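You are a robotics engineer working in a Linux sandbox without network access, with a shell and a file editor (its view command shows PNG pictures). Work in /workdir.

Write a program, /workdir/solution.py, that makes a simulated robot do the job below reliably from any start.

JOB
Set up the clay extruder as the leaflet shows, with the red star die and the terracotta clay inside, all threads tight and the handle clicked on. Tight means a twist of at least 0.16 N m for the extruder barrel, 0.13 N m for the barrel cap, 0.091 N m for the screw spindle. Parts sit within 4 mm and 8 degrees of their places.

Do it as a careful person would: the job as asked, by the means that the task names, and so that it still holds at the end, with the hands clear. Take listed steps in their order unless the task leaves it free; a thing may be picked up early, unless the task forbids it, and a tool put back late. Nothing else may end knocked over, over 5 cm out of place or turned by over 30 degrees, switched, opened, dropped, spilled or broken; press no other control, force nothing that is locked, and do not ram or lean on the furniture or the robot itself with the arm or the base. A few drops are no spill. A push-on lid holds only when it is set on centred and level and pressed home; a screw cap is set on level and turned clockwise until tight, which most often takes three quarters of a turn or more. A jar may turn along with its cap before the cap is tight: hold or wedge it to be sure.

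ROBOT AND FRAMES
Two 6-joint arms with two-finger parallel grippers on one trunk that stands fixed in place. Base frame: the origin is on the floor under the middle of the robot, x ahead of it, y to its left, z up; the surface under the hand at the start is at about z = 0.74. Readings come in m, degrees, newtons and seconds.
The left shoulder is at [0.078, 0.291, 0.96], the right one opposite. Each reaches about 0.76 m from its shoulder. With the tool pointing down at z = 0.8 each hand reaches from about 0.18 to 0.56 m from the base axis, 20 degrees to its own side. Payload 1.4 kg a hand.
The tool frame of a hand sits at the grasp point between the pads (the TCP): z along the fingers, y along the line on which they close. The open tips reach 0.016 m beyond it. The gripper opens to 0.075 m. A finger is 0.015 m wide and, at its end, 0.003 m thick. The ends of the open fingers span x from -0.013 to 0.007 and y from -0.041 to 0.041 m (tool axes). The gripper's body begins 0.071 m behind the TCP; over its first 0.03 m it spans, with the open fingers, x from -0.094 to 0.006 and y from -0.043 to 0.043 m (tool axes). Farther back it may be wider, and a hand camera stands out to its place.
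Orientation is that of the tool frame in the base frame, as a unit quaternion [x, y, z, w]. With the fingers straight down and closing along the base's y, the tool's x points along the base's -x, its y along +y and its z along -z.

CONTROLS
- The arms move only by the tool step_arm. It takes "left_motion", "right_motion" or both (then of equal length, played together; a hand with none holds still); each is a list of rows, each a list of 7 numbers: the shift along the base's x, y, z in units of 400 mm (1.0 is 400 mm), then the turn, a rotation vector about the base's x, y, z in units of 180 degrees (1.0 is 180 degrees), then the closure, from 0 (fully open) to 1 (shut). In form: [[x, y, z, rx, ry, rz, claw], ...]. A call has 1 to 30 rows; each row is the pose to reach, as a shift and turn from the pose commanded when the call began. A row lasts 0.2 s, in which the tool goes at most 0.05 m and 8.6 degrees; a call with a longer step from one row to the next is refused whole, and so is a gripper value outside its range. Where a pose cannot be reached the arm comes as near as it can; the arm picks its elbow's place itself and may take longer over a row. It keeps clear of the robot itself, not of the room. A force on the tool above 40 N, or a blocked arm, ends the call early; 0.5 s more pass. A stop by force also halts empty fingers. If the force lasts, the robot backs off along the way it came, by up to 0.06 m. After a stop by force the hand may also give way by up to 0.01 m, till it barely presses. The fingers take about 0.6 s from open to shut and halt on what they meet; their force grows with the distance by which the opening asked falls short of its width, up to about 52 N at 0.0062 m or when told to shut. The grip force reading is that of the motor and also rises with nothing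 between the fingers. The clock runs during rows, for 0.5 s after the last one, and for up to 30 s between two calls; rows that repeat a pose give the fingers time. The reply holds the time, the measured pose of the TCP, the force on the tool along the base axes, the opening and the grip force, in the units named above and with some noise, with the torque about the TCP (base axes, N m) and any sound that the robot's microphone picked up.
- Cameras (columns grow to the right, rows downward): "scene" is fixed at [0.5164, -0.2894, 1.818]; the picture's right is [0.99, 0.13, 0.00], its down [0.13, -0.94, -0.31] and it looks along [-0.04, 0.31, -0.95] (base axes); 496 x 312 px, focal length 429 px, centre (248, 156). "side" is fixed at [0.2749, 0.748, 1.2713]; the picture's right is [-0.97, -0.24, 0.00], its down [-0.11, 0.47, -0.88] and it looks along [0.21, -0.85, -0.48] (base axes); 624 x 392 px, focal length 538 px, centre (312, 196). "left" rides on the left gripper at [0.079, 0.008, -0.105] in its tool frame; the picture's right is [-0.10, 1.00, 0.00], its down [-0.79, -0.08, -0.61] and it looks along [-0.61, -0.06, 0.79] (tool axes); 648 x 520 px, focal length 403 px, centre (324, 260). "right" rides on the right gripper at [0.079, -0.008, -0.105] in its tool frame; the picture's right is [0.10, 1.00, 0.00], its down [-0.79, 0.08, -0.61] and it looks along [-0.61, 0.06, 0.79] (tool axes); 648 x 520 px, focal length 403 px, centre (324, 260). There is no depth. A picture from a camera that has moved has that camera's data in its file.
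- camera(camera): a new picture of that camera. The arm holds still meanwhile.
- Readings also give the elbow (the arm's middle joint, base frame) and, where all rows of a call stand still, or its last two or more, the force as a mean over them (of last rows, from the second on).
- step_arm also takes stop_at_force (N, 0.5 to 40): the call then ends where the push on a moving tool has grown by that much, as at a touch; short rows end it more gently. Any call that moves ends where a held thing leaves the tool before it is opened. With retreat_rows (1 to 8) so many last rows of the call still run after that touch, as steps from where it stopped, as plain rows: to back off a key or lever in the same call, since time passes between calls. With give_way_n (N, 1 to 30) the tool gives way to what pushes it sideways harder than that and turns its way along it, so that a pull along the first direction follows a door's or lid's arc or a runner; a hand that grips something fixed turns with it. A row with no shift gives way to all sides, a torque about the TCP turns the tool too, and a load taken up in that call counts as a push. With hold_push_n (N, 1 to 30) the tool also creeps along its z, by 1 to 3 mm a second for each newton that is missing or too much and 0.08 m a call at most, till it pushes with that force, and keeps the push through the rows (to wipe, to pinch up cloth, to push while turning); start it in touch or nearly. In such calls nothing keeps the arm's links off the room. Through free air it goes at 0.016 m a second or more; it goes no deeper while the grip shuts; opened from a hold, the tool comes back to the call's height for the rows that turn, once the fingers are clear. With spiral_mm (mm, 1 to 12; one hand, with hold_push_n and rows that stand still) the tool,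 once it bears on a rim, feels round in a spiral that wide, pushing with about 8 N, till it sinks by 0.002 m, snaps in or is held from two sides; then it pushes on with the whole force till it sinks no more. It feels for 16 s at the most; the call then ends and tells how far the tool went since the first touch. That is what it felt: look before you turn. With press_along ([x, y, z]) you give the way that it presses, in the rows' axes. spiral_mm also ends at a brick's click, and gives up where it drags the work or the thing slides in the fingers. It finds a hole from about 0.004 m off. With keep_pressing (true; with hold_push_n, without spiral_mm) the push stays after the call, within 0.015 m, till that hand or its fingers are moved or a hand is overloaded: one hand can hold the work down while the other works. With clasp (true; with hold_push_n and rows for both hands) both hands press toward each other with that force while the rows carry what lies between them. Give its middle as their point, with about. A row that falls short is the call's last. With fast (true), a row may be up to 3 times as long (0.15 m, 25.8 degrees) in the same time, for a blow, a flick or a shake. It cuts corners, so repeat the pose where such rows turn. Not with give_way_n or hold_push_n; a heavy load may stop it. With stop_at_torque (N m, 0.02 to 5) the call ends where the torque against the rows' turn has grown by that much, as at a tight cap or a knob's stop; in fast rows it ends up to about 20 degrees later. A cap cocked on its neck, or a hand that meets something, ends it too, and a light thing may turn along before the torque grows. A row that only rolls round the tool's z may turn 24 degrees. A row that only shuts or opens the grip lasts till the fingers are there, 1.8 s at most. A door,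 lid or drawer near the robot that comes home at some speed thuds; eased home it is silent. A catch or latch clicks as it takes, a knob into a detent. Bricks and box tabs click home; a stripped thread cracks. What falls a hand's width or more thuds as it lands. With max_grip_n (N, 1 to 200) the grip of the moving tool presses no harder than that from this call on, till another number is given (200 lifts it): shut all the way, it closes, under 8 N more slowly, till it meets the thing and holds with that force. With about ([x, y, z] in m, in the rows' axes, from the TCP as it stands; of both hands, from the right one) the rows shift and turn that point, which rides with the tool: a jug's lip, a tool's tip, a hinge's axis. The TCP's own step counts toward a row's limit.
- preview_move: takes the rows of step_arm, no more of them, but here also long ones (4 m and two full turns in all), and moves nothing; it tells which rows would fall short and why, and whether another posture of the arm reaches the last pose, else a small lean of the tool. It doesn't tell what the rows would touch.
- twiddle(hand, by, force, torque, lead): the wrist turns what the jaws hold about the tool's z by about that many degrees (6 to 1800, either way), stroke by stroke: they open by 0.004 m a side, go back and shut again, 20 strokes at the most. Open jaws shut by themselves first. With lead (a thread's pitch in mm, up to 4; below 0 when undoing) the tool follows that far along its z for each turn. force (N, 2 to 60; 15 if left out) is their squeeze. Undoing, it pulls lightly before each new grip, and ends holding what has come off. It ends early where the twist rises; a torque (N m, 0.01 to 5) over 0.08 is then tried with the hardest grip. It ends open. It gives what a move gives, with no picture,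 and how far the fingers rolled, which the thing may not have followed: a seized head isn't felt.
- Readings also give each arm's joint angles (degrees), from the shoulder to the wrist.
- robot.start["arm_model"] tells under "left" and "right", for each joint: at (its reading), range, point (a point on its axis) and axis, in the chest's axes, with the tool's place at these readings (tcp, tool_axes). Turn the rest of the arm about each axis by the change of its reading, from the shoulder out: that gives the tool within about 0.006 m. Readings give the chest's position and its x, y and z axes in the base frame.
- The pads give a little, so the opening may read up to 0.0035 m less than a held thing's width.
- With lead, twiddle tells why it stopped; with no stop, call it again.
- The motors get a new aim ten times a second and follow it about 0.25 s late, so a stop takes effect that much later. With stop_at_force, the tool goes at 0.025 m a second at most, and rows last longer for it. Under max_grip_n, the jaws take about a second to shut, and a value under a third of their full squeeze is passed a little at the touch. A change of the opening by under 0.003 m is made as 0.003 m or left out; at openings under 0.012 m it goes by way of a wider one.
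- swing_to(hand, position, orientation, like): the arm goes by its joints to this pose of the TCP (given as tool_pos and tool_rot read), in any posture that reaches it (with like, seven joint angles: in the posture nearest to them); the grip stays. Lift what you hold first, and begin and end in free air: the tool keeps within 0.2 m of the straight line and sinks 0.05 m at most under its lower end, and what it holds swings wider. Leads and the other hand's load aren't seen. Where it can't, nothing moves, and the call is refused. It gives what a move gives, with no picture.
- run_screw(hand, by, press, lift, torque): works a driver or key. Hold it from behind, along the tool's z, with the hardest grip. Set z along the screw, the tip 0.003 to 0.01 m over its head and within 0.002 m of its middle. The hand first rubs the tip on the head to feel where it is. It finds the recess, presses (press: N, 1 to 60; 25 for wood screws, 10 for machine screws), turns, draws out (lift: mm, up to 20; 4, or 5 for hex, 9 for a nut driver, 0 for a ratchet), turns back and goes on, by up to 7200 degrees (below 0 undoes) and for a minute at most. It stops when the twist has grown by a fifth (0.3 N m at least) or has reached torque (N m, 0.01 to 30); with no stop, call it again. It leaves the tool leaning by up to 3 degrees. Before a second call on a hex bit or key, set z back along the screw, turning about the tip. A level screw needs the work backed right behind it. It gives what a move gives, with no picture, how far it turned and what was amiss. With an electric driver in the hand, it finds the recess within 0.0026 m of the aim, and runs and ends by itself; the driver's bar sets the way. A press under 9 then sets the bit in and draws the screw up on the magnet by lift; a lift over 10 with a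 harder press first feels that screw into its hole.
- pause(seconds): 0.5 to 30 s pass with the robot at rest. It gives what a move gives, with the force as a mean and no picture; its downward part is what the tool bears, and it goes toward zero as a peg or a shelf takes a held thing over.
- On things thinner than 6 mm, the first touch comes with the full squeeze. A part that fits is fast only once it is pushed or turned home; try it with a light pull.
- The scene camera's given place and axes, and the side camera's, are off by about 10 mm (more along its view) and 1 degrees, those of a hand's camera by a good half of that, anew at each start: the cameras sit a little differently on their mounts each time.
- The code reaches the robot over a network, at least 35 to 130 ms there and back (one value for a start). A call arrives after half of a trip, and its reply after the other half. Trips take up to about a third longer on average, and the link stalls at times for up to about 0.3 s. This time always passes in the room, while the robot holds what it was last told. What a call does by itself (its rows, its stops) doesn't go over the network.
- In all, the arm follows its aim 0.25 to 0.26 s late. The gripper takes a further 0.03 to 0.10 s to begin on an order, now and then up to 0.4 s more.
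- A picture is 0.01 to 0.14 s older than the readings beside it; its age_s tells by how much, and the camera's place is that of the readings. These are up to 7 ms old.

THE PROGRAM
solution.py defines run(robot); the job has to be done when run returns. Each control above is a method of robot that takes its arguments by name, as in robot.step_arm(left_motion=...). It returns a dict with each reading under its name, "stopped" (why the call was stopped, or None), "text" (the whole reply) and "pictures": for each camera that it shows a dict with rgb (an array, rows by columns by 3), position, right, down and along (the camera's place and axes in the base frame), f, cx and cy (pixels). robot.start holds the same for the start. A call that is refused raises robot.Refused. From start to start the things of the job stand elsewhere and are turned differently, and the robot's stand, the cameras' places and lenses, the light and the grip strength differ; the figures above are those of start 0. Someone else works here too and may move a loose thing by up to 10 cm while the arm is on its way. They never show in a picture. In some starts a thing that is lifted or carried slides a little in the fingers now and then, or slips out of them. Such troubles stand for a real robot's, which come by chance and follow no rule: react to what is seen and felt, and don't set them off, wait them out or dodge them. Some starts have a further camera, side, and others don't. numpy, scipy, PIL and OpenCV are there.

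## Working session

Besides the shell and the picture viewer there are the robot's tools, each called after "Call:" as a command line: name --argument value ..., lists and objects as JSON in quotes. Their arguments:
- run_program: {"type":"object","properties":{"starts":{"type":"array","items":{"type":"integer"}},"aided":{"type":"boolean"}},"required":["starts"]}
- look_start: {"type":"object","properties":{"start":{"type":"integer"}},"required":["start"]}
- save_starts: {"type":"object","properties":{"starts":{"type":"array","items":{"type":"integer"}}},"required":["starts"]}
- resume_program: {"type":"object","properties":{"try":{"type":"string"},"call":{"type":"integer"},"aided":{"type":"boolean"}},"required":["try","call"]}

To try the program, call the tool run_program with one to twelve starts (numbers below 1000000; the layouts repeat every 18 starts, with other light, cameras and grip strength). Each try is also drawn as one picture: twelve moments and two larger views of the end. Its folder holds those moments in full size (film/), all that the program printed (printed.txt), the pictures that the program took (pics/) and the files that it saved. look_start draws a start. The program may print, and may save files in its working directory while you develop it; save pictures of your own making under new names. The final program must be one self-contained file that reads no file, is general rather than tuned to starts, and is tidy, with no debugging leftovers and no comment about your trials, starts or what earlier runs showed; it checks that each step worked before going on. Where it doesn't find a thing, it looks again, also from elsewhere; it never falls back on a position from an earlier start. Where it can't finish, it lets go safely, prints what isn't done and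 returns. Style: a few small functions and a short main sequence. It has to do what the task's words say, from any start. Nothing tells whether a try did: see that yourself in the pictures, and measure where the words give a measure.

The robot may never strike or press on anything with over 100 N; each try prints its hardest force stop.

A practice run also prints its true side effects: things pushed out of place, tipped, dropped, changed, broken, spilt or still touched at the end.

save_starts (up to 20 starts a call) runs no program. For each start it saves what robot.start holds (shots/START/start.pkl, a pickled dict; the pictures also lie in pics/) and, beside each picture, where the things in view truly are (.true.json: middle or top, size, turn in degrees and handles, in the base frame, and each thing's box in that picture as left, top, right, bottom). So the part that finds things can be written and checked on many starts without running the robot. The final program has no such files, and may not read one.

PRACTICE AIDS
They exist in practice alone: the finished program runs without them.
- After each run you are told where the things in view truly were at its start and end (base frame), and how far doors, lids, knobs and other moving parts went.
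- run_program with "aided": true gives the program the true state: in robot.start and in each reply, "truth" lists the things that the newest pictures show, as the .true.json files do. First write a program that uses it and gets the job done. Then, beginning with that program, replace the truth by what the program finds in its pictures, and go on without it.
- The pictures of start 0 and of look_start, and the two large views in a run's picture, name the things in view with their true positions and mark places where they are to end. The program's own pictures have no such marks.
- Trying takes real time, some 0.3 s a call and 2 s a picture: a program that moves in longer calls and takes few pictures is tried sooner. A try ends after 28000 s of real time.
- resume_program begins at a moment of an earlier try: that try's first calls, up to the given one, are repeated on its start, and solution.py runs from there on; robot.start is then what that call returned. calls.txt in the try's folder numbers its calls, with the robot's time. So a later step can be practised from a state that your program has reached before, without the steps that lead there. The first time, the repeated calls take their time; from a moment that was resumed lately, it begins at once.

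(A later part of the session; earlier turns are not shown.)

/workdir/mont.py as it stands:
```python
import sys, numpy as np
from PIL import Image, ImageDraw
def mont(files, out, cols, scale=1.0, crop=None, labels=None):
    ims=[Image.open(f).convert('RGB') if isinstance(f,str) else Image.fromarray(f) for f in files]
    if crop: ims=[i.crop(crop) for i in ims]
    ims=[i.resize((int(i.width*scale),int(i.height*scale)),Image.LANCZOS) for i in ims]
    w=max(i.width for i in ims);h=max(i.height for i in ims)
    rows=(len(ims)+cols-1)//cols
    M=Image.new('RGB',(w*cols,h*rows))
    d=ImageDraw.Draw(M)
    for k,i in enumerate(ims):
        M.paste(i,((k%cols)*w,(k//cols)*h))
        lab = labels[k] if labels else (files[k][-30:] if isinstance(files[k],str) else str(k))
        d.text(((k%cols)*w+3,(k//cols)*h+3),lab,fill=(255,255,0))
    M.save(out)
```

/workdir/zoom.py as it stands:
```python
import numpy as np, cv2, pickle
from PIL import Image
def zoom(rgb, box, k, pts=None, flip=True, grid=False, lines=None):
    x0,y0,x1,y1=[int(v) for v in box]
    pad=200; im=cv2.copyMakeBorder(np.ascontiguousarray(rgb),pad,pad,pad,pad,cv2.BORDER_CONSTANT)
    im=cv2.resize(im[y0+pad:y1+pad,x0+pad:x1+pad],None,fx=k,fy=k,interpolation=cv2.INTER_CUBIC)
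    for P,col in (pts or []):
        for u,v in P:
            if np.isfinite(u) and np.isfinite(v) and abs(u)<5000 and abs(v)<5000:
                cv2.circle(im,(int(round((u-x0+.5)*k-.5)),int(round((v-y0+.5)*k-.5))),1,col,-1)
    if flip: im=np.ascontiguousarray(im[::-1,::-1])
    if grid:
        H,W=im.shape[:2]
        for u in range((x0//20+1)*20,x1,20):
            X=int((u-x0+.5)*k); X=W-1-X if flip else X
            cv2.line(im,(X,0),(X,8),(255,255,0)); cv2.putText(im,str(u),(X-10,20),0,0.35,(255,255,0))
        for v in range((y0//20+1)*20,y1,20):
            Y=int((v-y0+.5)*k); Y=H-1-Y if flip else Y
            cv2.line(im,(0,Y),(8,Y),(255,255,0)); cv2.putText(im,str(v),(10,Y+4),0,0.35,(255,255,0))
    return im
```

```bash
cd /workdir; cat src/c_view.py src/d_cal.py src/e_parts.py
```

```text
# ---------------------------------------------------------------- pictures and outline fitting

class View:
    """A picture, its camera's pose, and its colours as measured against the table's green."""

    def __init__(self, picture, arm=None):
        self.focus, self.centre = picture["f"], np.array([picture["cx"], picture["cy"]]) - 0.5
        self.pose, self.arm, self.screens = camera_pose(picture), arm, []
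        rgb = cv2.GaussianBlur(picture["rgb"].astype(np.float32), (0, 0), 0.7)
        self.rgb = picture["rgb"]
        self.size = np.array(rgb.shape[1::-1])
        red, green, blue = np.log(rgb + 12).transpose(2, 0, 1)
        cool, warm = green - red, green - blue
        table = (cool > 0.12) & (cool < 0.45) & (warm > 0.05) & (warm < 0.45)
        self.cool, self.warm, self.light = (c - np.median(c[table]) for c in (cool, warm, (red + green + blue) / 3))
        self.off_green = np.clip(np.hypot(self.cool, self.warm) / 0.2, 0, 1)
        self.shades = rgb @ np.float32([[1 / 3, -2, 0], [1 / 3, 2, 2], [1 / 3, 0, -2]])
        if arm:
            self.joints, self.trailing = angles(arm.sign, self.pose @ inv(arm.drawn_mount)), arm.trailing
            self.own_fingers = Fingers(None, arm.gap)
            self.screens.append(self.own_fingers)
            self.locate()

    def locate(self):
        """Places a hand camera by its arm's present calibration."""
        self.own_fingers.pose = self.arm.tool_at(self.joints + self.trailing * self.arm.backlash)
        self.pose = self.own_fingers.pose @ self.arm.mount

    def pixels(self, points, pose=np.eye(4)):
        seen = apply(inv(self.pose) @ pose, points)
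        return seen[..., :2] / np.maximum(seen[..., 2:], 1) * self.focus + self.centre

    def shows(self, pixels, border=4):
        return ((pixels > border) & (pixels < self.size - 1 - border)).all(-1)

    def outline(self, body, spacing=3.0):
        """The points of the body that lie on its visible outline, and their normals in the picture."""
        marks = body.contour(self, spacing)
        marks = marks[self.shows(self.pixels(marks[:, :3], body.pose))]
        for screen in self.screens:
            if screen is not body:
                eye = apply(inv(screen.pose), self.pose[:3, 3])
                for solid in screen.solids:
                    marks = marks[~solid.hides(eye, apply(inv(screen.pose) @ body.pose, marks[:, :3]), 1.2)]
        return marks[:, :3], marks[:, 3:]

    def edges(self, body, reach):
        """For each outline point the nearest edge across it: (points, normals, pixels, weights)."""
        points, normals = self.outline(body)
        pixels = self.pixels(points, body.pose)
        if not len(points):
            return points, normals, pixels, np.zeros(0)
        steps = np.arange(-2 * reach - 1, 2 * reach + 1.01, 0.5)
        across = pixels[:, None] + steps[:, None] * normals[:, None]
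        along = (normals[:, ::-1] * [1, -1])[:, None]
        profile = sum(sample(self.shades, across + k * along) for k in (-1, 0, 1)) / 3
        slope = norm(profile[:, 2:] - profile[:, :-2], axis=2) / (profile[..., 0].mean(1, keepdims=True) + 50)
        peaks = (slope[:, 1:-1] >= slope[:, :-2]) & (slope[:, 1:-1] > slope[:, 2:])
        inside, outside = (sample(self.off_green, across[:, 2:-2] + k * normals[:, None]) for k in (-2, 3))
        merit = np.minimum(slope[:, 1:-1], 0.08) * peaks * np.exp(-0.5 * (steps[2:-2] / reach) ** 2)
        merit *= 0.15 + np.maximum(inside - outside, 0)
        best = merit.argmax(1)
        before, top, after = (slope[np.arange(len(best)), best + k] for k in range(3))
        offsets = steps[best + 2] + 0.25 * (before - after) / np.minimum(before - 2 * top + after, -1e-6) * merit.any(1)
        return points, normals, pixels + offsets[:, None] * normals, np.clip((top - 0.015) / 0.05, 0, 1) * merit.any(1)

    def misses(self, body, edges):
        points, normals, pixels, _ = edges
        return ((self.pixels(points, body.pose) - pixels) * normals).sum(1)

    def slide(self, body, reach):
        """The picture shift that best lays the body's outline on the border of the green, and its merit."""
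        points, normals = self.outline(body, 6)
        if len(points) < 5:
            return np.zeros(2), 0.0
        shifts = np.mgrid[-reach:reach + 1:2, -reach:reach + 1:2].reshape(2, -1).T
        pixels = self.pixels(points, body.pose) + shifts[:, None]
        soft = cv2.GaussianBlur(self.off_green, (0, 0), 1.5)
        merit = (sample(soft, pixels - 3 * normals) - sample(soft, pixels + 3 * normals)).mean(1)
        return shifts[merit.argmax()], merit.max()

    def turn_onto(self, body, reach):
        """Turns the camera so that the body's outline lies on the border of the green; gives the merit."""
        shift, merit = self.slide(body, reach)
        self.pose = self.pose @ frame(0, 0, 0, *np.degrees([shift[1], -shift[0], 0]) / self.focus)
        return merit


def sample(image, pixels):
    return cv2.remap(image, pixels.astype(np.float32), None, cv2.INTER_LINEAR, borderMode=cv2.BORDER_REPLICATE)


def solve(misses, x, spread, scale, rounds=2):
    """Robust least squares for x, which is expected to be 0 give or take spread."""
    for _ in range(rounds):
        now = misses(x)
        slopes = np.array([(misses(x + step * 1e-3) - now) * 1e3 for step in np.diag(spread)])
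        weighted = slopes / (1 + (now / scale) ** 2)
        x = x - spread * np.linalg.solve(weighted @ slopes.T + np.eye(len(x)), weighted @ now + x / spread)
    return x


def track(pairs, arrange, spread, start=None, reaches=(5, 3, 2, 1.5, 1)):
    """Finds the x for which arrange(x) lays each (view, body) on its edges; gives the shares that fit."""
    spread = np.maximum(spread, 1e-4)
    x = np.zeros(len(spread)) if start is None else np.array(start, float)
    for reach in reaches:
        arrange(x)
        edges = [view.edges(body, reach) for view, body in pairs]

        def misses(x):
            arrange(x)
            return np.concatenate([view.misses(body, e) * e[3] for (view, body), e in zip(pairs, edges)])
        x = solve(misses, x, spread, reach / 2)
    arrange(x)
    return [((abs(view.misses(body, e)) < 1) & (e[3] > 0.2)).sum() / max(len(e[3]), 15)
            for (view, body), e in zip(pairs, edges)]


def nudging(*items):
    """An arrange function that shifts and turns each (thing, pivot pose) by six numbers of x."""
    before = [inv(pivot) @ thing.pose for thing, pivot in items]

    def arrange(x):
        for (thing, pivot), local, step in zip(items, before, np.reshape(x, (-1, 6))):
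            thing.pose = pivot @ frame(*step) @ local
    return arrange


# ---------------------------------------------------------------- calibration

STAND = [box((-50, -65, 0), (55, 65, 14.1), 0.7), box((-28.1, -32.1, 44), (30, 32.1, 50.3)), disc(16.75, 50.3, 64.3, 0.7),
         box((-18, 26, 14.1), (27, 32, 44)), box((-18, -32, 14.1), (27, -26, 44))]


def fit_mount(view):
    """Finds how the hand camera sits on its gripper from the outline of the open fingers."""
    arm = view.arm

    def arrange(x):
        arm.mount = arm.drawn_mount @ frame(*x)
        view.locate()
    guesses = []
    for depth in range(-21, 22, 3):
        arrange([0, 0, depth])
        shift, merit = view.slide(view.own_fingers, 54)
        guesses.append((merit, [*(-shift / view.focus * (135 - depth)), depth, 0, 0, 0]))
    return track([(view, view.own_fingers)], arrange, [5, 5, 6, 0.3, 0.3, 0.4], max(guesses)[1])[0] > 0.75


def fit_camera(view, stand, reach):
    """Corrects the view's pose by the outline of the stand; gives the share of the outline that fits."""
    start, results = view.pose, []
    for depth, turn in itertools.product((0, -12, 12), (0, -4, 4)):
        view.pose = stand.pose @ frame(rz=turn) @ inv(stand.pose) @ start @ frame(z=depth)
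        results.append((view.turn_onto(stand, reach), view.pose))
    view.pose = max(results, key=lambda result: result[0])[1]
    return track([(view, stand)], nudging((view, stand.pose)), [8, 8, 8, 2, 2, 2], reaches=(6, 4, 3, 2, 1.5, 1, 1))[0]


def calibrate(arm, sights, stand, stand_spread):
    """Fits the arm's zeros, link errors, backlash and camera mount to (view, the stand's pose in its camera)."""
    mount, place = arm.mount, stand.pose

    def misses(x):
        arm.zero, arm.errors, arm.backlash = x[:6], x[6:24].reshape(6, 3), BACKLASH + x[24:30]
        arm.mount, stand.pose = frame(*x[30:36]) @ mount, place @ frame(x[36], x[37], rz=x[38])
        for view, _ in sights:
            view.locate()
        return np.concatenate([change(stand.pose, view.pose @ sight) / np.repeat([0.4, 0.12], 3) for view, sight in sights])
    spread = np.r_[[0.8] * 3, [2.5] * 3, [3] * 18, [0.08] * 6, [0.7] * 3, [0.3] * 3, stand_spread]
    x = solve(misses, solve(misses, np.zeros(39), spread, 100), spread, 3, 3)
    return np.sqrt((misses(x).reshape(-1, 6)[:, :3] ** 2).mean()) * 0.4


def spread_out(candidates, count):
    """That many of the joint postures, as unlike each other as can be, in an order with short ways."""
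    chosen = candidates[:1]
    while len(chosen) < min(count, len(candidates)):
        chosen.append(max(candidates, key=lambda q: min(norm(q - other) for other in chosen)))
    order = [chosen.pop(0)]
    while chosen:
        order.append(chosen.pop(int(np.argmin([norm(q - order[-1]) for q in chosen]))))
    return order


def learn_arm(arm, stand, stand_spread):
    """Looks at the stand from several sides and calibrates the arm by it; gives the views."""
    middle = apply(stand.pose, (0, 0, 25))
    poses = [arm.eye_on(middle, arm.bearing(middle) + yaw, pitch, distance)
             for yaw in (0, -25, 25, -50, 50) for pitch in (10, -8, 25, 38) for distance in (300, 240, 380)]
    postures = [arm.joints_for(pose) for pose in poses if pose[2, 3] > TABLE + 135 and arm.slack(pose) > 8]
    sights, mount = [], arm.mount
    for q in spread_out(postures, 9):
        arm.play([q])
        view = arm.look()
        share = fit_camera(view, stand, 30 if sights else 70)
        LOG(arm.side, 'stand view', round(share, 2))
        if share > 0.72:
            sights.append((view, inv(view.pose) @ stand.pose))
            arm.mount = mount
            error = calibrate(arm, sights, stand, stand_spread)
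    if len(sights) < 3 or error > 3:
        raise Setback(f"the {arm.side} arm could not be calibrated")
    LOG(arm.side, 'calibrated', len(sights), round(error, 2), arm.zero, 'lash', arm.backlash, stand.pose[:3, 3])
    return [view for view, _ in sights]


# ---------------------------------------------------------------- parts

class Part(Body):
    """A part. Its frame has the origin in the middle of its lower end, and z upward as it is built in."""

    def __init__(self, name, solids, tilts, width, force, pinch, holds, entry, seat):
        super().__init__(solids)
        self.name, self.width, self.force, self.entry, self.seat = name, width, force, entry, seat
        self.pinch, self.holds = np.array(pinch, float), holds
        corners = np.vstack([solid.corners for solid in solids])
        self.height = corners[:, 2].max()
        self.round = np.ptp(corners[:, 0]) < 1.2 * np.ptp(corners[:, 1])
        self.rests = [frame(ry=tilt) @ frame(z=-self.height / 2) for tilt in tilts]
        self.rests = [raised(rest, TABLE - apply(rest, corners)[:, 2].min()) for rest in self.rests]
        self.points = filling(solids)
        self.held = None

    @property
    def middle(self):
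        return apply(self.pose, (0, 0, self.height / 2))

    def grasp(self, pitch, hold):
        """The tool's pose in the part's frame when it pinches the axis at that height."""
        return frame(z=hold) @ pointing(0, pitch) @ frame(*-self.pinch)


def filling(solids, step=4.0):
    """Points that fill the solids."""
    found = []
    for solid in solids:
        low, high = solid.corners.min(0), solid.corners.max(0)
        axes = [np.linspace(a + 0.5, b - 0.5, math.ceil((b - a) / step) + 1) for a, b in zip(low, high)]
        grid = np.stack(np.meshgrid(*axes), -1).reshape(-1, 3)
        found.append(grid[(grid @ solid.planes[:, :3].T + solid.planes[:, 3]).max(1) < 1])
    return np.vstack(found)


def kit():
    """The parts in the leaflet's order; entry and seat are heights of the lower end over the table."""
    return [
        Part("die", [disc(12.8, 0, 13, 0.6)], [0], 25.6, 20, (2, 0, 12), [9.5], 64.3, 61.5),
        Part("barrel", [disc(21.3, 0, 22.3), disc(15, 22.3, 95, 1.4)], [95], 30, 45, (0, 0, 6), [56], 64.3, 57),
        Part("clay", [disc(10, 0, 49.5, 1.5)], [0], 20, 5, (1, 0, 10), [39], 152, 74.5),
        Part("piston", [disc(10.7, 0, 22, 1.2)], [0], 21.4, 20, (2, 0, 12), [17.5], 152, 124),
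        Part("cap", [disc(19.4, 0, 22)], [0], 38.8, 45, (1, 0, 9), [12], 152, 138),
        Part("spindle", [disc(3.5, 0, 51.5, 0.8), disc(13.1, 51.5, 67), disc(3.5, 67, 79, 0.8)], [90], 26, 45,
             (0, 0, 9), [59], 160, 135),
        Part("handle", [disc(11.5, 0, 12), box((-42, -11, 12), (42, 11, 24), 2.3)], [0], 22, 45, (1, 0, 10), [17], 214, 202),
    ]
```

```bash
cd /workdir; cat src/f_room.py src/g_plan.py src/h_cell.py src/x_dev.py
```

```text
# ---------------------------------------------------------------- clearance and ways

def finger_balls(gap):
    """Rows of (x, y, z, radius) that cover the fingers, in the tool frame."""
    balls = []
    for z, thick in ((13, 3), (7, 4), (0, 5.5), (-9, 7), (-20, 11), (-35, 19), (-52, 28)):
        radius = thick / 2 + 0.5
        for x in np.linspace(7 - radius, 0.88 * z - 19 + radius, 3 if z > 5 else 5):
            balls += [(x, side * (gap + thick) / 2, z, radius) for side in (1, -1)]
    return np.array(balls)


BODY_BALLS = np.array([(x, y, -84, 15) for x in (-8, -32, -56, -80) for y in (-36, -12, 12, 36)]
                      + [(-44, 0, z, 33) for z in (-115, -140, -170, -200)]
                      + [(x, 0, -115, 9) for x in (0, 15, 30, 45, 60)] + [(82, y, -110, 17) for y in (-8, 8)])


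def placed(pose, balls):
    return np.c_[apply(pose, balls[:, :3]), balls[:, 3]]


def hand_balls(pose, gap):
    return placed(pose, np.vstack([finger_balls(gap), BODY_BALLS]))


def arm_balls(arm, q):
    joints = [pose[:3, 3] for pose in links(arm.sign, q + arm.zero, arm.errors)[1:5]]
    return np.vstack([np.c_[np.linspace(a, b, 8), [45] * 8] for a, b in zip(joints, joints[1:])])


class Room:
    """What stands in the way, as points."""

    def __init__(self, clouds):
        self.tree = cKDTree(np.vstack(clouds))

    def clearance(self, balls, enough=40.0):
        gaps = self.tree.query(balls[:, :3], distance_upper_bound=enough + balls[:, 3].max())[0] - balls[:, 3]
        return min(gaps.min(), enough)


def travel(arm, goal, room, load=None):
    """Takes the tool, and the part it holds, to the goal by the shortest way that keeps clear."""
    cargo = np.zeros((0, 4)) if load is None else np.c_[apply(load.held, load.points[::5]), [3] * len(load.points[::5])]
    carried = np.vstack([finger_balls(arm.gap), BODY_BALLS, cargo])

    def clearance(q):
        balls = placed(arm.tool_at(q), carried)
        return min(room.clearance(np.vstack([balls, arm_balls(arm, q)])), (balls[:, 2] - balls[:, 3]).min() - TABLE)

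    def detours(pose):
        back = frame(rz=arm.bearing(pose[:3, 3]))[:3, 0]
        stops = [frame(*(-pull * back + (0, 0, lift))) @ pose
                 for lift, pull in ((50, 0), (50, 70), (110, 30), (100, 130), (180, 90))]
        return [()] + [(arm.joints_for(stop),) for stop in stops if arm.slack(stop) > 1]
    end = arm.joints_for(goal)
    if arm.slack(goal) < 0:
        raise Setback(f"the {arm.side} arm cannot reach that far")
    routes = [(*out, *middle, *into, end) for out in detours(arm.pose) for into in detours(goal)
              for middle in ((), (arm.home,))]
    routes.sort(key=lambda route: norm(np.diff([arm.joints, *route], axis=0), axis=1).sum() + 5 * len(route))
    wanted = min(25, clearance(arm.joints) - 2, clearance(end) - 2)
    legs = {}

    def leg(a, b):
        key = (*a, *b)
        if key not in legs:
            legs[key] = min(clearance(q) for q in np.linspace(a, b, 3 + int(norm(b - a) / 3)))
        return legs[key]
    best = max(routes, key=lambda route: min(wanted, *(leg(a, b) for a, b in zip((arm.joints,) + route, route)))) \
        if leg(arm.joints, end) < wanted else (end,)
    arm.play(best)


# ---------------------------------------------------------------- choosing grasps

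PITCHES = [-120, -105, -90, -75, -60, -45, -30, -15, 0, 15, 25, 30, 35, 40, 45, 50, 60, 65, 75, 90, 105, 120, 135]
RISE = 45.0   # a part is approached from this far above


def rating(arm, pose, gap, room):
    """How good a tool pose at the table is: above 0 it can be used, and 1 is ample."""
    if pose[2, 2] > -0.6:
        return -1.0
    balls = hand_balls(pose, gap)
    low = balls[:, 2] - balls[:, 3] - TABLE
    marks = [(low.min() - 2) * 5, (low[-len(BODY_BALLS):].min() - 4) / 12]
    if min(marks) > 0:
        marks += [(min(arm.slack(raised(pose, up)) for up in (0, RISE)) - 1) / 10]
    if min(marks) > 0:
        marks += [(min(room.clearance(balls + (0, 0, up, 0)) for up in (0, 15, 30)) - 2) / 12]
    return min(1.0, *marks)


def opening(part, twist=0):
    return min(OPEN, part.width + 20 + abs(twist))


def grasps(arm, part, pose, room, pitches=PITCHES):
    """Yields (rating, pitch, hold, pose as the grasp sees it, twist) for the part at that pose."""
    upright = abs(pose[2, 2]) > 0.7
    for spin in range(0, 360, 10 if upright else 15) if part.round else (0, 180):
        for twist in (0,) if part.round and upright else (0, -20, 20, -35, 35):
            middle = apply(pose, (0, 0, part.holds[0]))
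            turned = frame(*middle, rz=twist) @ frame(*-middle) @ pose @ frame(rz=spin)
            for pitch, hold in itertools.product(pitches, part.holds):
                tool = turned @ part.grasp(pitch, hold)
                mark = rating(arm, tool, opening(part, twist), room)
                if mark > 0:
                    yield mark * (1 - abs(twist) / 50) * (1 - abs(tool[2, 1])), pitch, hold, turned, twist


def turning_range(arm, axis, grasp, heights):
    """The least and the greatest yaw at which a grasp is within reach at these heights on the axis."""
    ahead = round(arm.bearing(axis[:3, 3]))
    yaws = [yaw for yaw in range(ahead - 55, ahead + 56, 5)
            if all(arm.slack(raised(axis, z) @ frame(rz=yaw) @ grasp) > 5 for z in heights)]
    return (yaws[0], yaws[-1]) if yaws else (0, 0)


# ---------------------------------------------------------------- the work cell

class Cell:
    """The arms, the stand with what is built on it, the loose parts and the things to keep clear of."""

    def __init__(self, robot):
        self.robot, self.left, self.right = robot, Arm(robot, "left"), Arm(robot, "right")
        self.tower, self.parts, self.built = Body(STAND), kit(), []
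        self.clutter, self.top = np.zeros((0, 3)), 64.3

    def room(self, arm, without=None):
        """Everything that the arm must not touch."""
        other = self.right if arm is self.left else self.left
        balls = np.vstack([hand_balls(other.pose, other.gap), arm_balls(other, other.joints)])
        shell = np.vstack([balls[:, :3] + balls[:, 3:] * side for side in np.vstack([np.eye(3), -np.eye(3)])])
        loose = [apply(part.pose, part.points) for part in self.parts if part is not without and part.pose is not None]
        return Room([self.clutter, shell, apply(self.tower.pose, filling(STAND, 6)), *loose])

    def add(self, part, height):
        """Counts the part as built in, with its lower end at that height over the table."""
        part.pose, part.held, part.seat = raised(self.tower.pose, height), None, height
        self.tower.solids += [Solid(solid.corners + (0, 0, height)) for solid in part.solids]
        self.top = max(self.top, height + part.height)
        self.built.append(part)


# dev harness
import pickle, traceback, time
np.set_printoptions(precision=2, suppress=True, linewidth=200)
LINES = []
def LOG(*a):
    LINES.append(f"[{REC.n if REC else 0}] " + ' '.join(str(x) for x in a))
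    if LOUD: print(LINES[-1])
REC = None; LOUD = False
class Rec:
    def __init__(s, robot):
        s.r = robot; s.start = robot.start; s.Refused = robot.Refused; s.log = [('start', {}, s.strip(robot.start))]; s.n = 0
        s.truth = {t['name']: t for t in robot.start.get('truth') or []}
    def strip(s, r):
        r = dict(r)
        if r.get('pictures'): r['pictures'] = {k: dict({a: b for a, b in p.items() if a != 'rgb'}, **({'png': p['png'] if 'png' in p else cv2.imencode('.png', p['rgb'])[1]} if RESUME else {})) for k, p in r['pictures'].items()}
        return r
    def __getattr__(s, name):
        def call(**k):
            s.n += 1
            t0 = time.time()
            try: r = getattr(s.r, name)(**k); r['real'] = (t0, time.time())
            except s.Refused as e:
                s.log.append((name, k, dict(refused=str(e)))); raise
            s.log.append((name, k, s.strip(r))); s.truth.update({t['name']: t for t in r.get('truth') or []}); return r
        return call
RESUME = None
class Hybrid:
    """replays an earlier try's replies up to a call, then goes on live"""
    def __init__(s, robot, name, until):
        import glob
        s.r, s.until, s.i, s.Refused = robot, until, 0, robot.Refused
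        s.d = sorted(glob.glob(f'/workdir/runs/{name}*'))[-1]; s.log = pickle.load(open(s.d + '/log.pkl', 'rb')); s.start = s.get(0)
    def get(s, i):
        r = dict(s.log[i][2])
        if 'refused' in r: raise s.Refused(r['refused'])
        if r.get('pictures'): r['pictures'] = {c: dict(p, rgb=cv2.imdecode(p['png'], 1)) if 'png' in p else old_picture(s.d, s.log, i, c) for c, p in r['pictures'].items()}
        return r
    def __getattr__(s, name):
        def call(**k):
            s.i += 1
            if s.i > s.until: return getattr(s.r, name)(**k)
            assert s.log[s.i][0] == name, f'diverged at {s.i}'
            return s.get(s.i)
        return call
def old_picture(d, log, i, cam):
    import glob, os
    num = lambda f: int(os.path.basename(f).split('_')[0])
    f = f'{d}/pics/000_{cam}.png' if i == 0 else sorted((f for f in glob.glob(d + '/pics/*.png') if num(f) > 0), key=num)[sum(1 for l in log[1:i] if l[2].get('pictures'))]
    return dict(log[i][2]['pictures'][cam], rgb=cv2.imread(f)[..., ::-1].copy())
def run(robot):
    global REC
    if RESUME and type(robot).__name__ != 'Replay': robot = Hybrid(robot, *RESUME)
    REC = Rec(robot)
    try: main(REC)
    except Exception: print(traceback.format_exc()[-700:]); LOG(traceback.format_exc())
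    finally:
        if type(robot).__name__ != 'Replay':
            pickle.dump(REC.log, open('log.pkl', 'wb')); open('lines.txt', 'w').write('\n'.join(LINES) + '\n')
def TRUTH(name):
    return REC.truth.get(name)
```

```bash
cd /workdir; cat e2.py m3.py; cat build.py
```

```text
NAMES=dict(die='star die',barrel='extruder barrel',clay='terracotta clay roll',piston='brass piston',cap='barrel cap',spindle='screw spindle',handle='tee handle')
def centre(name): return np.array(TRUTH(name)['centre'])*1000
def true_pose(part):
    t=TRUTH(NAMES[part.name])
    tilt={'barrel':frame(ry=95),'spindle':frame(ry=-90)}.get(part.name,np.eye(4)) if t['tilt']>45 else np.eye(4)
    return frame(*centre(t['name']))@frame(rz=t['yaw'])@tilt@frame(z=-part.height/2)
def setup(robot):
    cell=Cell(robot); L,R=cell.left,cell.right
    c=centre('extruder stand'); cell.tower.pose=frame(c[0]-2.5,c[1],TABLE)
    for a in (L,R):
        assert fit_mount(View(robot.start['pictures'][a.side],a))
        a.home=a.joints_for(frame(270,400*a.sign,980)@pointing(10*a.sign,0))
    R.play([R.home])
    learn_arm(L,cell.tower,[.01,.01,.01]); L.play([L.home])
    learn_arm(R,cell.tower,[.01,.01,.01]); R.play([R.home])
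    for p in cell.parts: p.pose=true_pose(p)
    cl=[]
    for n,t in REC.truth.items():
        if n not in NAMES.values() and n!='extruder stand':
            h=np.array(t['size'])*500
            LOG('clutter',t)
            if 'leaflet' not in n: cl.append(apply(frame(*centre(n),rz=t['yaw']),filling([box(-h,h)],6)))
    cell.clutter=np.vstack(cl)
    return cell
def tlog(part,tag='',cell=None):
    t=TRUTH(NAMES[part.name]); st=TRUTH('extruder stand')
    if cell: LOG('   TRUTH',part.name,(centre(t['name'])-centre('extruder stand')+(2.5,0,33-part.height/2)).round(1),t['yaw'],t['tilt'],'stand',centre('extruder stand')[:2],st['yaw'])
    else: LOG(tag,'TRUTH',part.name,np.array(t['centre'])*1000,t['yaw'],t['tilt'],'model',part.middle)
def scene(cell,part,tag=''):
    cell.robot.camera(camera='scene'); tlog(part,tag)
def pick(cell,arm,part,choice):
    mark,pitch,hold,turned,twist=choice
    LOG('pick',part.name,arm.side,round(mark,2),pitch,hold,twist)
    offset=inv(part.pose)@turned@part.grasp(pitch,hold)
    arm.grip(opening(part,twist))
    travel(arm,raised(part.pose@offset,RISE),cell.room(arm))
    view=arm.look(); p0=part.pose
    share=track([(view,part)],nudging((part,frame(*part.middle))),[5,5,2,.01,.01,5],reaches=(8,5,3,2,1.5,1))
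    LOG('pregrasp fit',share,change(p0,part.pose))
    if share[0]<.6:
        travel(arm,arm.tool_at(arm.home),cell.room(arm)); cell.robot.camera(camera='scene'); part.pose=true_pose(part); return False
    goal=part.pose@offset
    arm.move(raised(goal,12)); LOG('miss',change(raised(goal,12),arm.pose))
    arm.move(goal); LOG('miss',change(goal,arm.pose))
    arm.settle(goal,part.pinch,1.3); LOG('miss',change(goal,arm.pose))
    arm.grip(0,part.force); LOG('gap',arm.gap,arm.reply[arm.side+'_gripper_force'],change(goal,arm.pose))
    held=inv(arm.pose)@part.pose
    nominal=inv(part.grasp(pitch,hold))
    LOG('held vs nominal',change(inv(offset),held))
    part.held=nominal.copy(); d=change(inv(offset),held); part.held[[0,2],3]+=d[[0,2]]
    arm.move(raised(goal,RISE))
    view=arm.look(); part.pose=arm.pose@part.held; p0=part.held
    pivot=arm.pose@frame(*part.pinch)
    share=track([(view,part)],nudging((part,pivot)),[2,.7,2,1,4,1],reaches=(8,5,3,2,1.5,1))
    part.held=inv(arm.pose)@part.pose
    LOG('held fit',share,change(p0,part.held),'gap',arm.gap); tlog(part); return True
def watch(cell,height,poses):
    L,R=cell.left,cell.right
    target=apply(cell.tower.pose,(0,0,height)); best=[]
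    balls=np.vstack([np.vstack([hand_balls(p,L.gap),arm_balls(L,L.joints_for(p))]) for p in poses])
    busy=Room([balls[:,:3]])
    for yaw,pitch,dist in itertools.product((0,15,30,45),(0,10,20,30,40),(300,350,400,450)):
        pose=R.eye_on(target,R.bearing(target)+yaw,pitch,dist)
        if R.slack(pose)>5 and pose[2,3]>TABLE+90:
            sight=target-(pose@R.mount)[:3,3]
            apart=math.degrees(math.atan2(sight[1],sight[0]))-L.bearing(target)
            clear=busy.clearance(np.vstack([hand_balls(pose,R.gap),arm_balls(R,R.joints_for(pose))]),120)
            best.append((clear/10-abs(apart-85)/20-abs(pitch-10)/10-dist/100,clear,apart,pitch,dist,pose))
    b=max(best,key=lambda b:b[0]); LOG('watch',np.round(b[1:5]))
    travel(R,b[-1],cell.room(R))
def gauge(cell,part):
    L,tower=cell.left,cell.tower; own,other=L.look(),cell.right.look()
    other.screens.append(Fingers(L.pose,L.gap)); part.pose=L.pose@part.held; held=part.held; t0=tower.pose
    other.turn_onto(tower,12)
    for v in (own,other): v.screens+=[part,tower]
    arrange=nudging((part,L.pose@frame(*part.pinch)),(tower,tower.pose),(other,raised(tower.pose,cell.top)))
    share=track([(v,b) for v in (own,other) for b in (part,tower)],arrange,[1.5,.7,1.5,1,3,1]+[2,2,2,0,0,1]+[3]*3+[.4]*3,reaches=(5,4,3,2,1.5,1))
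    part.held=inv(L.pose)@part.pose
    LOG('gauge',np.round(share,2),'held change',change(held,part.held).round(1),'tower',change(t0,tower.pose)[[0,1,2,5]].round(1),'rel',rel(cell,part)); tlog(part,cell=cell)
def measure(cell,part,height):
    """the released part's height on the tower"""
    L,tower=cell.left,cell.tower; own,other=L.look(),cell.right.look(); t0=tower.pose
    other.screens.append(Fingers(L.pose,L.gap)); other.turn_onto(tower,12)
    for v in (own,other): v.screens+=[part,tower]
    move=nudging((tower,tower.pose),(other,raised(tower.pose,cell.top)))
    def arrange(x):
        move(x[:12]); part.pose=tower.pose@frame(z=height)@frame(*x[12:])
    share=track([(v,b) for v in (own,other) for b in (part,tower)],arrange,[2,2,2,0,0,1]+[3]*3+[.4]*3+[1,1,2,1,1,0],reaches=(5,4,3,2,1.5,1))
    local=change(np.eye(4),inv(tower.pose)@part.pose)
    LOG('measure',np.round(share,2),'tower',change(t0,tower.pose)[[0,1,2,5]].round(1),'part',local.round(1)); tlog(part,cell=cell)
    return local[2]
def choose(cell,part):
    L=cell.left; room=cell.room(L,part); axis=cell.tower.pose; out=[]
    for c in grasps(L,part,part.pose,room,[p for p in PITCHES if 25<=p<=135]):
        lo,hi=turning_range(L,axis,part.grasp(c[1],c[2]),(part.seat,part.entry+25))
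        if hi-lo>=(60 if part.name in('barrel','cap','spindle') else 5): out.append((c[0]*min(1,(hi-lo+10)/100)-c[1]/1000,c))
    LOG('choices',len(out))
    return max(out,key=lambda o:o[0])[1]
def over(cell,part,height,yaw):
    """tool pose with the held part upright on the axis"""
    ahead=part.held[:3,:3].T@(0,1,0)
    spin=math.degrees(math.atan2(-ahead[0],ahead[1]))
    return on_axis(cell,height,yaw-spin)@inv(part.held)
def rd(arm,tag=''):
    r=arm.reply; LOG(tag,'F',r[arm.side+'_force'],'M',r[arm.side+'_moment'],'gap',round(arm.gap,1),r['stopped'],{k:v for k,v in r.items() if not k.startswith(('left','right','chest')) and k not in('t','real','text','pictures','truth','stopped')})
def rel(cell,part):
    p=cell.left.pose@part.held; return np.r_[change(cell.tower.pose,p)[:3],p[:2,2]*57.3,math.degrees(math.atan2(-cell.left.pose[0,1],cell.left.pose[1,1]))].round(1)
def present(cell,part,yaw,lo):
    L=cell.left
    travel(L,over(cell,part,part.entry+22,yaw),cell.room(L,part),part); part.pose=L.pose@part.held
    watch(cell,part.entry+10,[over(cell,part,part.entry,y) for y in (yaw,lo)])
    gauge(cell,part)
    L.move(over(cell,part,part.entry+8,yaw)); LOG('rel',rel(cell,part))
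    gauge(cell,part)
    L.settle(over(cell,part,part.entry,yaw),part.held[:3,3],.8,6); LOG('rel',rel(cell,part))
def release(cell,part):
    L=cell.left; L.grip(opening(part)); L.move(L.pose@frame(z=-20),raised(L.pose@frame(z=-40),10))
def save(cell,tag):
    S=dict(arms=[{k:v for k,v in a.__dict__.items() if k not in('robot','reply')} for a in (cell.left,cell.right)],parts=[(p.pose,p.held) for p in cell.parts],built={p.name:p.seat for p in cell.built},tower=cell.tower.pose,clutter=cell.clutter,truth=REC.truth,n=REC.n)
    pickle.dump(S,open(f'ck_{tag}.pkl','wb')); LOG('CHECKPOINT',tag,REC.n)
def restore(robot,f):
    S=pickle.load(open(f,'rb')); cell=Cell.__new__(Cell); cell.robot=robot; arms=[]
    for d in S['arms']:
        a=Arm.__new__(Arm); a.__dict__.update(d); a.robot=robot; a.reply=robot.start; arms.append(a)
    cell.left,cell.right=arms; cell.tower=Body(STAND,S['tower']); cell.parts=kit(); cell.built=[]; cell.top=64.3; cell.clutter=S['clutter']
    for p,(pose,held) in zip(cell.parts,S['parts']):
        p.pose,p.held=pose,held
        if p.name in S['built']: cell.add(p,S['built'][p.name])
    REC.truth=dict(S['truth'],**REC.truth)
    return cell
def fetch(cell,part):
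    for i in range(3):
        c=choose(cell,part)
        if pick(cell,cell.left,part,c): return c
def on_axis(cell,height,yaw=0): return frame(*apply(cell.tower.pose,(0,0,height)),rz=yaw)
def heading(pose): return math.degrees(math.atan2(-pose[0,1],pose[1,1]))
def yaws(cell,grasp,heights,span):
    lo,hi=turning_range(cell.left,on_axis(cell,0),grasp,heights); mid=(lo+hi)/2
    return max(lo,mid-span/2),min(hi,mid+span/2)
def arc(L,cell,grasp,z,a,b,step=6): return [L.joints_for(on_axis(cell,z,y)@grasp) for y in np.linspace(a,b,2+int(abs(b-a)/step))[1:]]
def stroke(cell,part,g,z,span=90,press=5,tq=.25):
    L=cell.left; lo,hi=yaws(cell,g,(z,),span)
    L.grip(opening(part)+5)
    L.play(arc(L,cell,g,z,heading(L.pose),hi,7.5))
    L.settle(on_axis(cell,z,hi)@g,part.pinch,1.5,tries=3)
    L.grip(0,part.force); gap=L.gap
    ok=L.follow(arc(L,cell,g,z-press,hi,lo,7),rest=1,free=False,stop_at_torque=tq); r=L.reply; h=heading(L.pose)
    if ok and r['left_moment'][2]>.33: ok=False
    if not ok: cell.right.look()
    t=TRUTH(NAMES[part.name]); st=TRUTH('extruder stand')
    LOG('stroke',hi,round(h,1),change(on_axis(cell,z,h)@g,L.pose)[:3].round(1),'gap',round(gap,1),round(L.gap,1),'F',r['left_force'],'Mz',r['left_moment'][2],bool(r['stopped']),'z',round(t['centre'][2]*1000-740-part.height/2,1),t['yaw'],t['tilt'],'stand',centre('extruder stand')[:2],st['yaw'])
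    return ok,hi-h
def tighten(cell,part,g,z,limit):
    L=cell.left; lo,hi=yaws(cell,g,(z,),40)
    L.grip(opening(part)+5); L.play(arc(L,cell,g,z,heading(L.pose),hi,7.5)); L.settle(on_axis(cell,z,hi)@g,part.pinch,1,tries=4); L.grip(0,200)
    for yaw in np.arange(hi-3,lo,-3):
        L.follow([L.joints_for(on_axis(cell,z-7,yaw)@g)],rest=1,free=False); r=L.reply
        t=TRUTH(NAMES[part.name]); st=TRUTH('extruder stand')
        LOG('tighten',yaw,round(heading(L.pose),1),change(on_axis(cell,z,yaw)@g,L.pose)[:3].round(1),'F',r['left_force'],'M',r['left_moment'],t['yaw'],'stand',centre('extruder stand')[:2],st['yaw'])
        if r['left_moment'][2]>limit: return True
def lower(cell,part,yaw,goal):
    L=cell.left
    for i in range(12):
        z=rel(cell,part)[2]
        if z>part.entry-5: L.sink(min(z-goal+3,z-part.entry+7),free=False)
        else: L.move(over(cell,part,max(goal-3,z-8),yaw),pace=4,free=False)
        LOG('lower',rel(cell,part),L.reply['left_force'])
        if rel(cell,part)[2]>z-1.5 or rel(cell,part)[2]<goal: break
def install(cell,part,goal,span=0):
    L=cell.left; c=fetch(cell,part)
    lo,hi=yaws(cell,part.grasp(c[1],c[2]),(part.seat,part.entry+25),span)
    present(cell,part,hi,lo); lower(cell,part,hi,goal); gauge(cell,part)
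    return c,lo,hi
def screw(cell,part,c,lo,hi,pitch,hold,count,limit):
    L=cell.left; z=rel(cell,part)[2]
    L.follow(arc(L,cell,inv(over(cell,part,0,0))[:0] if 0 else inv(on_axis(cell,0))@over(cell,part,0,0),z-5,hi,lo),rest=1,free=False); LOG('first',rel(cell,part)); rd(L)
    L.grip(opening(part)+5); z=measure(cell,part,rel(cell,part)[2]); g=part.grasp(pitch,hold)
    L.move(on_axis(cell,z,heading(L.pose))@g)
    for k in range(count):
        ok,turned=stroke(cell,part,g,z); z-=turned/360*2
        if not ok:
            save(cell,part.name+'tight')
            if tighten(cell,part,g,z,limit): break
        if k%5==4: L.grip(opening(part)+5); z=measure(cell,part,z)
    release(cell,part); cell.add(part,measure(cell,part,z)); save(cell,part.name)
def main(robot):
    t0=time.time()
    cell=setup(robot); L,R=cell.left,cell.right
    die,barrel,clay,piston,cap,spindle,handle=cell.parts
    install(cell,die,die.seat); release(cell,die); cell.add(die,measure(cell,die,die.seat))
    screw(cell,barrel,*install(cell,barrel,60,70),45,70,20,.45); LOG('REAL',time.time()-t0)
    install(cell,clay,128); release(cell,clay); R.look(); tlog(clay,cell=cell); cell.add(clay,clay.seat); save(cell,'clay')
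    install(cell,piston,141); release(cell,piston); R.look(); tlog(piston,cell=cell); cell.add(piston,piston.seat); save(cell,'piston')
    screw(cell,cap,*install(cell,cap,138,70),40,12,20,.42); LOG('REAL',time.time()-t0)
import glob,sys
src=''.join(open(f).read() for f in sorted(glob.glob('/workdir/src/[a-w]_*.py')))+open('/workdir/src/x_dev.py').read()
for f in sys.argv[1:]: src+='\n'+open(f).read()
compile(src,'solution.py','exec'); open('/workdir/solution.py','w').write(src)
```

```bash
cd /workdir; ls v | head -50; ls runs/019_start8 runs/019_start8/film; cat lg.sh tx.py tm.py; cat dev.py | head -120; ./lg.sh 019_start8 255 'missed|settle' | cut -c1-260 | tail -40
```

```text
a.png
b.png
c.png
runs/019_start8:
calls.txt
ck_barrel.pkl
ck_barreltight.pkl
ck_clay.pkl
ck_piston.pkl
film
film.png
lines.txt
log.pkl
pics
printed.txt
solution.py

runs/019_start8/film:
00_0s.png
01_30s.png
02_58s.png
03_84s.png
04_124s.png
05_160s.png
06_197s.png
07_247s.png
08_311s.png
09_395s.png
10_488s.png
11_597s.png
#!/bin/bash
# lg.sh run [from-call] : log without the joint chatter
d=$(ls -d /workdir/runs/$1* | tail -1)
awk -v n=${2:-0} '{k=$1; gsub(/[\[\]]/,"",k); if (k ~ /^[0-9]+$/) c=k+0; if (c>=n) print}' $d/lines.txt | grep -v -E "${3:- missed |clutter|stand view}" | sed -E 's/np\.float64//g; s/  +/ /g; s/\[ /[/g' | cut -c1-${W:-230}
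import pickle,sys,glob
d=sorted(glob.glob(f'/workdir/runs/{sys.argv[1]}*'))[-1]; log=pickle.load(open(d+'/log.pkl','rb'))
a=int(sys.argv[2]) if len(sys.argv)>2 else 0; b=int(sys.argv[3]) if len(sys.argv)>3 else 99999
for i,(n,k,r) in enumerate(log):
    if a<=i<=b and n not in('camera','start'):
        L=[l for l in r.get('text',r.get('refused','')).split('\n') if l and not l.startswith(('t:','left_','right_','chest')) and 'joints allow' not in l]
        if L: print(i,n,' | '.join(L)[:330])
import pickle,sys,glob,collections
for d in sorted(glob.glob(f'/workdir/runs/{sys.argv[1]}*')):
    log=pickle.load(open(d+'/log.pkl','rb')); L=[(n,r) for n,k,r in log if 'real' in r]
    T=collections.Counter(); N=collections.Counter()
    for n,r in L: T[n]+=r['real'][1]-r['real'][0]; N[n]+=1
    print(d[-14:],'from',round(L[0][1]['real'][0]%10000),'total',round(L[-1][1]['real'][1]-L[0][1]['real'][0]),{k:(N[k],round(v)) for k,v in T.items()},'sim',[r['t'] for n,r in L if 't' in r][-1])
"""dev loader: execs the source modules into this namespace"""
import glob,pickle,sys,os
for _f in sorted(glob.glob('/workdir/src/[a-w]_*.py')): exec(compile(open(_f).read(),_f,'exec'))
from zoom import zoom
from mont import mont
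np.set_printoptions(precision=2,suppress=True,linewidth=200)
class Fake:
    def __init__(s,start): s.start=start
def start(n): return pickle.load(open(f'/workdir/shots/{n}/start.pkl','rb'))
def overlay(v,bodies,k=3,pad=25,reach=1):
    pts=[];allp=[]
    for b in bodies:
        e=v.edges(b,reach); u=v.pixels(e[0],b.pose); ok=(abs(v.misses(b,e))<1)&(e[3]>.2)
        pts+=[(u[ok],(255,255,0)),(u[~ok],(255,0,0))]; allp.append(u)
    u=np.vstack(allp)
    if not len(u): u=np.array([[200,200],[300,300.]])
    return zoom(v.rgb,(*(u.min(0)-pad),*(u.max(0)+pad)),k,pts,flip=v.arm is not None)
exec(compile(open('/workdir/src/x_dev.py').read(),'x_dev','exec')); LOUD=True
from PIL import Image
def rundir(n): return sorted(glob.glob(f'/workdir/runs/{n}*'))[-1] if not os.path.isdir(str(n)) else n
def load(n):
    d=rundir(n); return d,pickle.load(open(d+'/log.pkl','rb'))
def picture(d,log,i,cam=None):
    P=log[i][2]['pictures']; cam=cam or list(P)[0]
    if 'png' in P[cam]: return dict(P[cam],rgb=cv2.imdecode(P[cam]['png'],1))
    if i==0: f=f'{d}/pics/000_{cam}.png'
    else:
        F=sorted((f for f in glob.glob(d+'/pics/*.png') if int(os.path.basename(f).split('_')[0])>0),key=lambda f:int(os.path.basename(f).split('_')[0]))
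        f=F[sum(1 for l in log[1:i] if l[2].get('pictures'))]; assert f.endswith(cam+'.png')
    return dict(P[cam],rgb=np.array(Image.open(f).convert('RGB')))
class Done(BaseException): pass
class Replay:
    replay=True
    class Refused(Exception): pass
    def __init__(s,n,until=10**9):
        s.d,s.log=load(n); s.i=0; s.until=until; s.start=s.get(0)
    def get(s,i):
        r=dict(s.log[i][2])
        if 'refused' in r: raise s.Refused(r['refused'])
        if r.get('pictures'): r['pictures']={c:picture(s.d,s.log,i,c) for c in r['pictures']}
        return r
    def __getattr__(s,name):
        def call(**k):
            s.i+=1
            if s.i>=len(s.log) or s.i>s.until: raise Done('end')
            if s.log[s.i][0]!=name: raise Done(f'diverged at {s.i}: {name} vs {s.log[s.i][0]}')
            return s.get(s.i)
        return call
[269] held vs nominal [-0.27 -3.35 -1.76 2.52 1.27 0.44]
[271] held fit [(1.0)] [2.07 -0.61 0.19 0.32 2.78 -0.19] gap 21.1
[271] TRUTH piston [478. 460. 798.] -166.0 1 model [479.26 462.17 796.98]
[272] watch [120. 73. 40. 350.]
[275] gauge [0.97 0.84 1. 0.94] held change [0.3 0.1 0.1 0.2 -0.3 -0.1] tower [-0.2 -1.3 0.4 0.1] rel [-3.9 5.5 164. 1.5 -1.9 0.1]
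[275] TRUTH piston [-2.5 5. 166. ] -92.0 1 stand [463. 301.] -91.0
[276] rel [-2.1 1.7 155.4 0.8 -1.1 -0.1]
[278] gauge [0.97 0.85 1. 0.94] held change [-0.5 0.5 -0.5 0. -0.2 0. ] tower [0.1 -0.6 -0.2 -0.3] rel [-2. 2.7 156.4 0.6 -1.1 -0.1]
[278] TRUTH piston [-1.5 2. 158. ] -92.0 0 stand [463. 301.] -91.0
[283] rel [1.6 0.2 158.5 -0.1 -0.1 1.7]
[284] lower [-1. 0.2 139.9 2.6 -0.3 1.6] [-6.8, 0.1, -2.0]
[286] gauge [1. 0.82 0.4 0.94] held change [-0. -0.2 1.3 0.1 -0.6 -0.1] tower [0.3 -0.2 -1.3 0.1] rel [-0.7 0.2 140. 2. -0.2 1.6]
[286] TRUTH piston [0.5 0. 142. ] -91.0 2 stand [463. 301.] -91.0
[289] TRUTH piston [0.5 -1. 125. ] -95.0 0 stand [463. 301.] -91.0
[289] CHECKPOINT piston 289
[289] choices 118
[289] pick cap left 1.0 25 12 0
[291] Traceback (most recent call last):
 File "solution.py", line 805, in run
 try: main(REC)
 ~~~~^^^^^
 File "solution.py", line 1007, in main
 screw(cell,cap,*install(cell,cap,138,70),40,12,20,.42); LOG('REAL',time.time()-t0)
 ~~~~~~~^^^^^^^^^^^^^^^^^
 File "solution.py", line 982, in install
 L=cell.left; c=fetch(cell,part)
 ~~~~~^^^^^^^^^^^
 File "solution.py", line 946, in fetch
 if pick(cell,cell.left,part,c): return c
 ~~~~^^^^^^^^^^^^^^^^^^^^^^^
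 File "solution.py", line 848, in pick
 travel(arm,raised(part.pose@offset,RISE),cell.room(arm))
 ~~~~~~^^^^^^^^^^^^^^^^^^^^^^^^^^^^^^^^^^^^^^^^^^^^^^^^^^
 File "solution.py", line 677, in travel
 arm.play(best)
 ~~~~~~~~^^^^^^
 File "solution.py", line 294, in play
 raise Setback(f"the {self.side} arm was stopped: {self.reply['stopped'] or 'out of reach'}")
<run_path>.Setback: the left arm was stopped: out of reach
```

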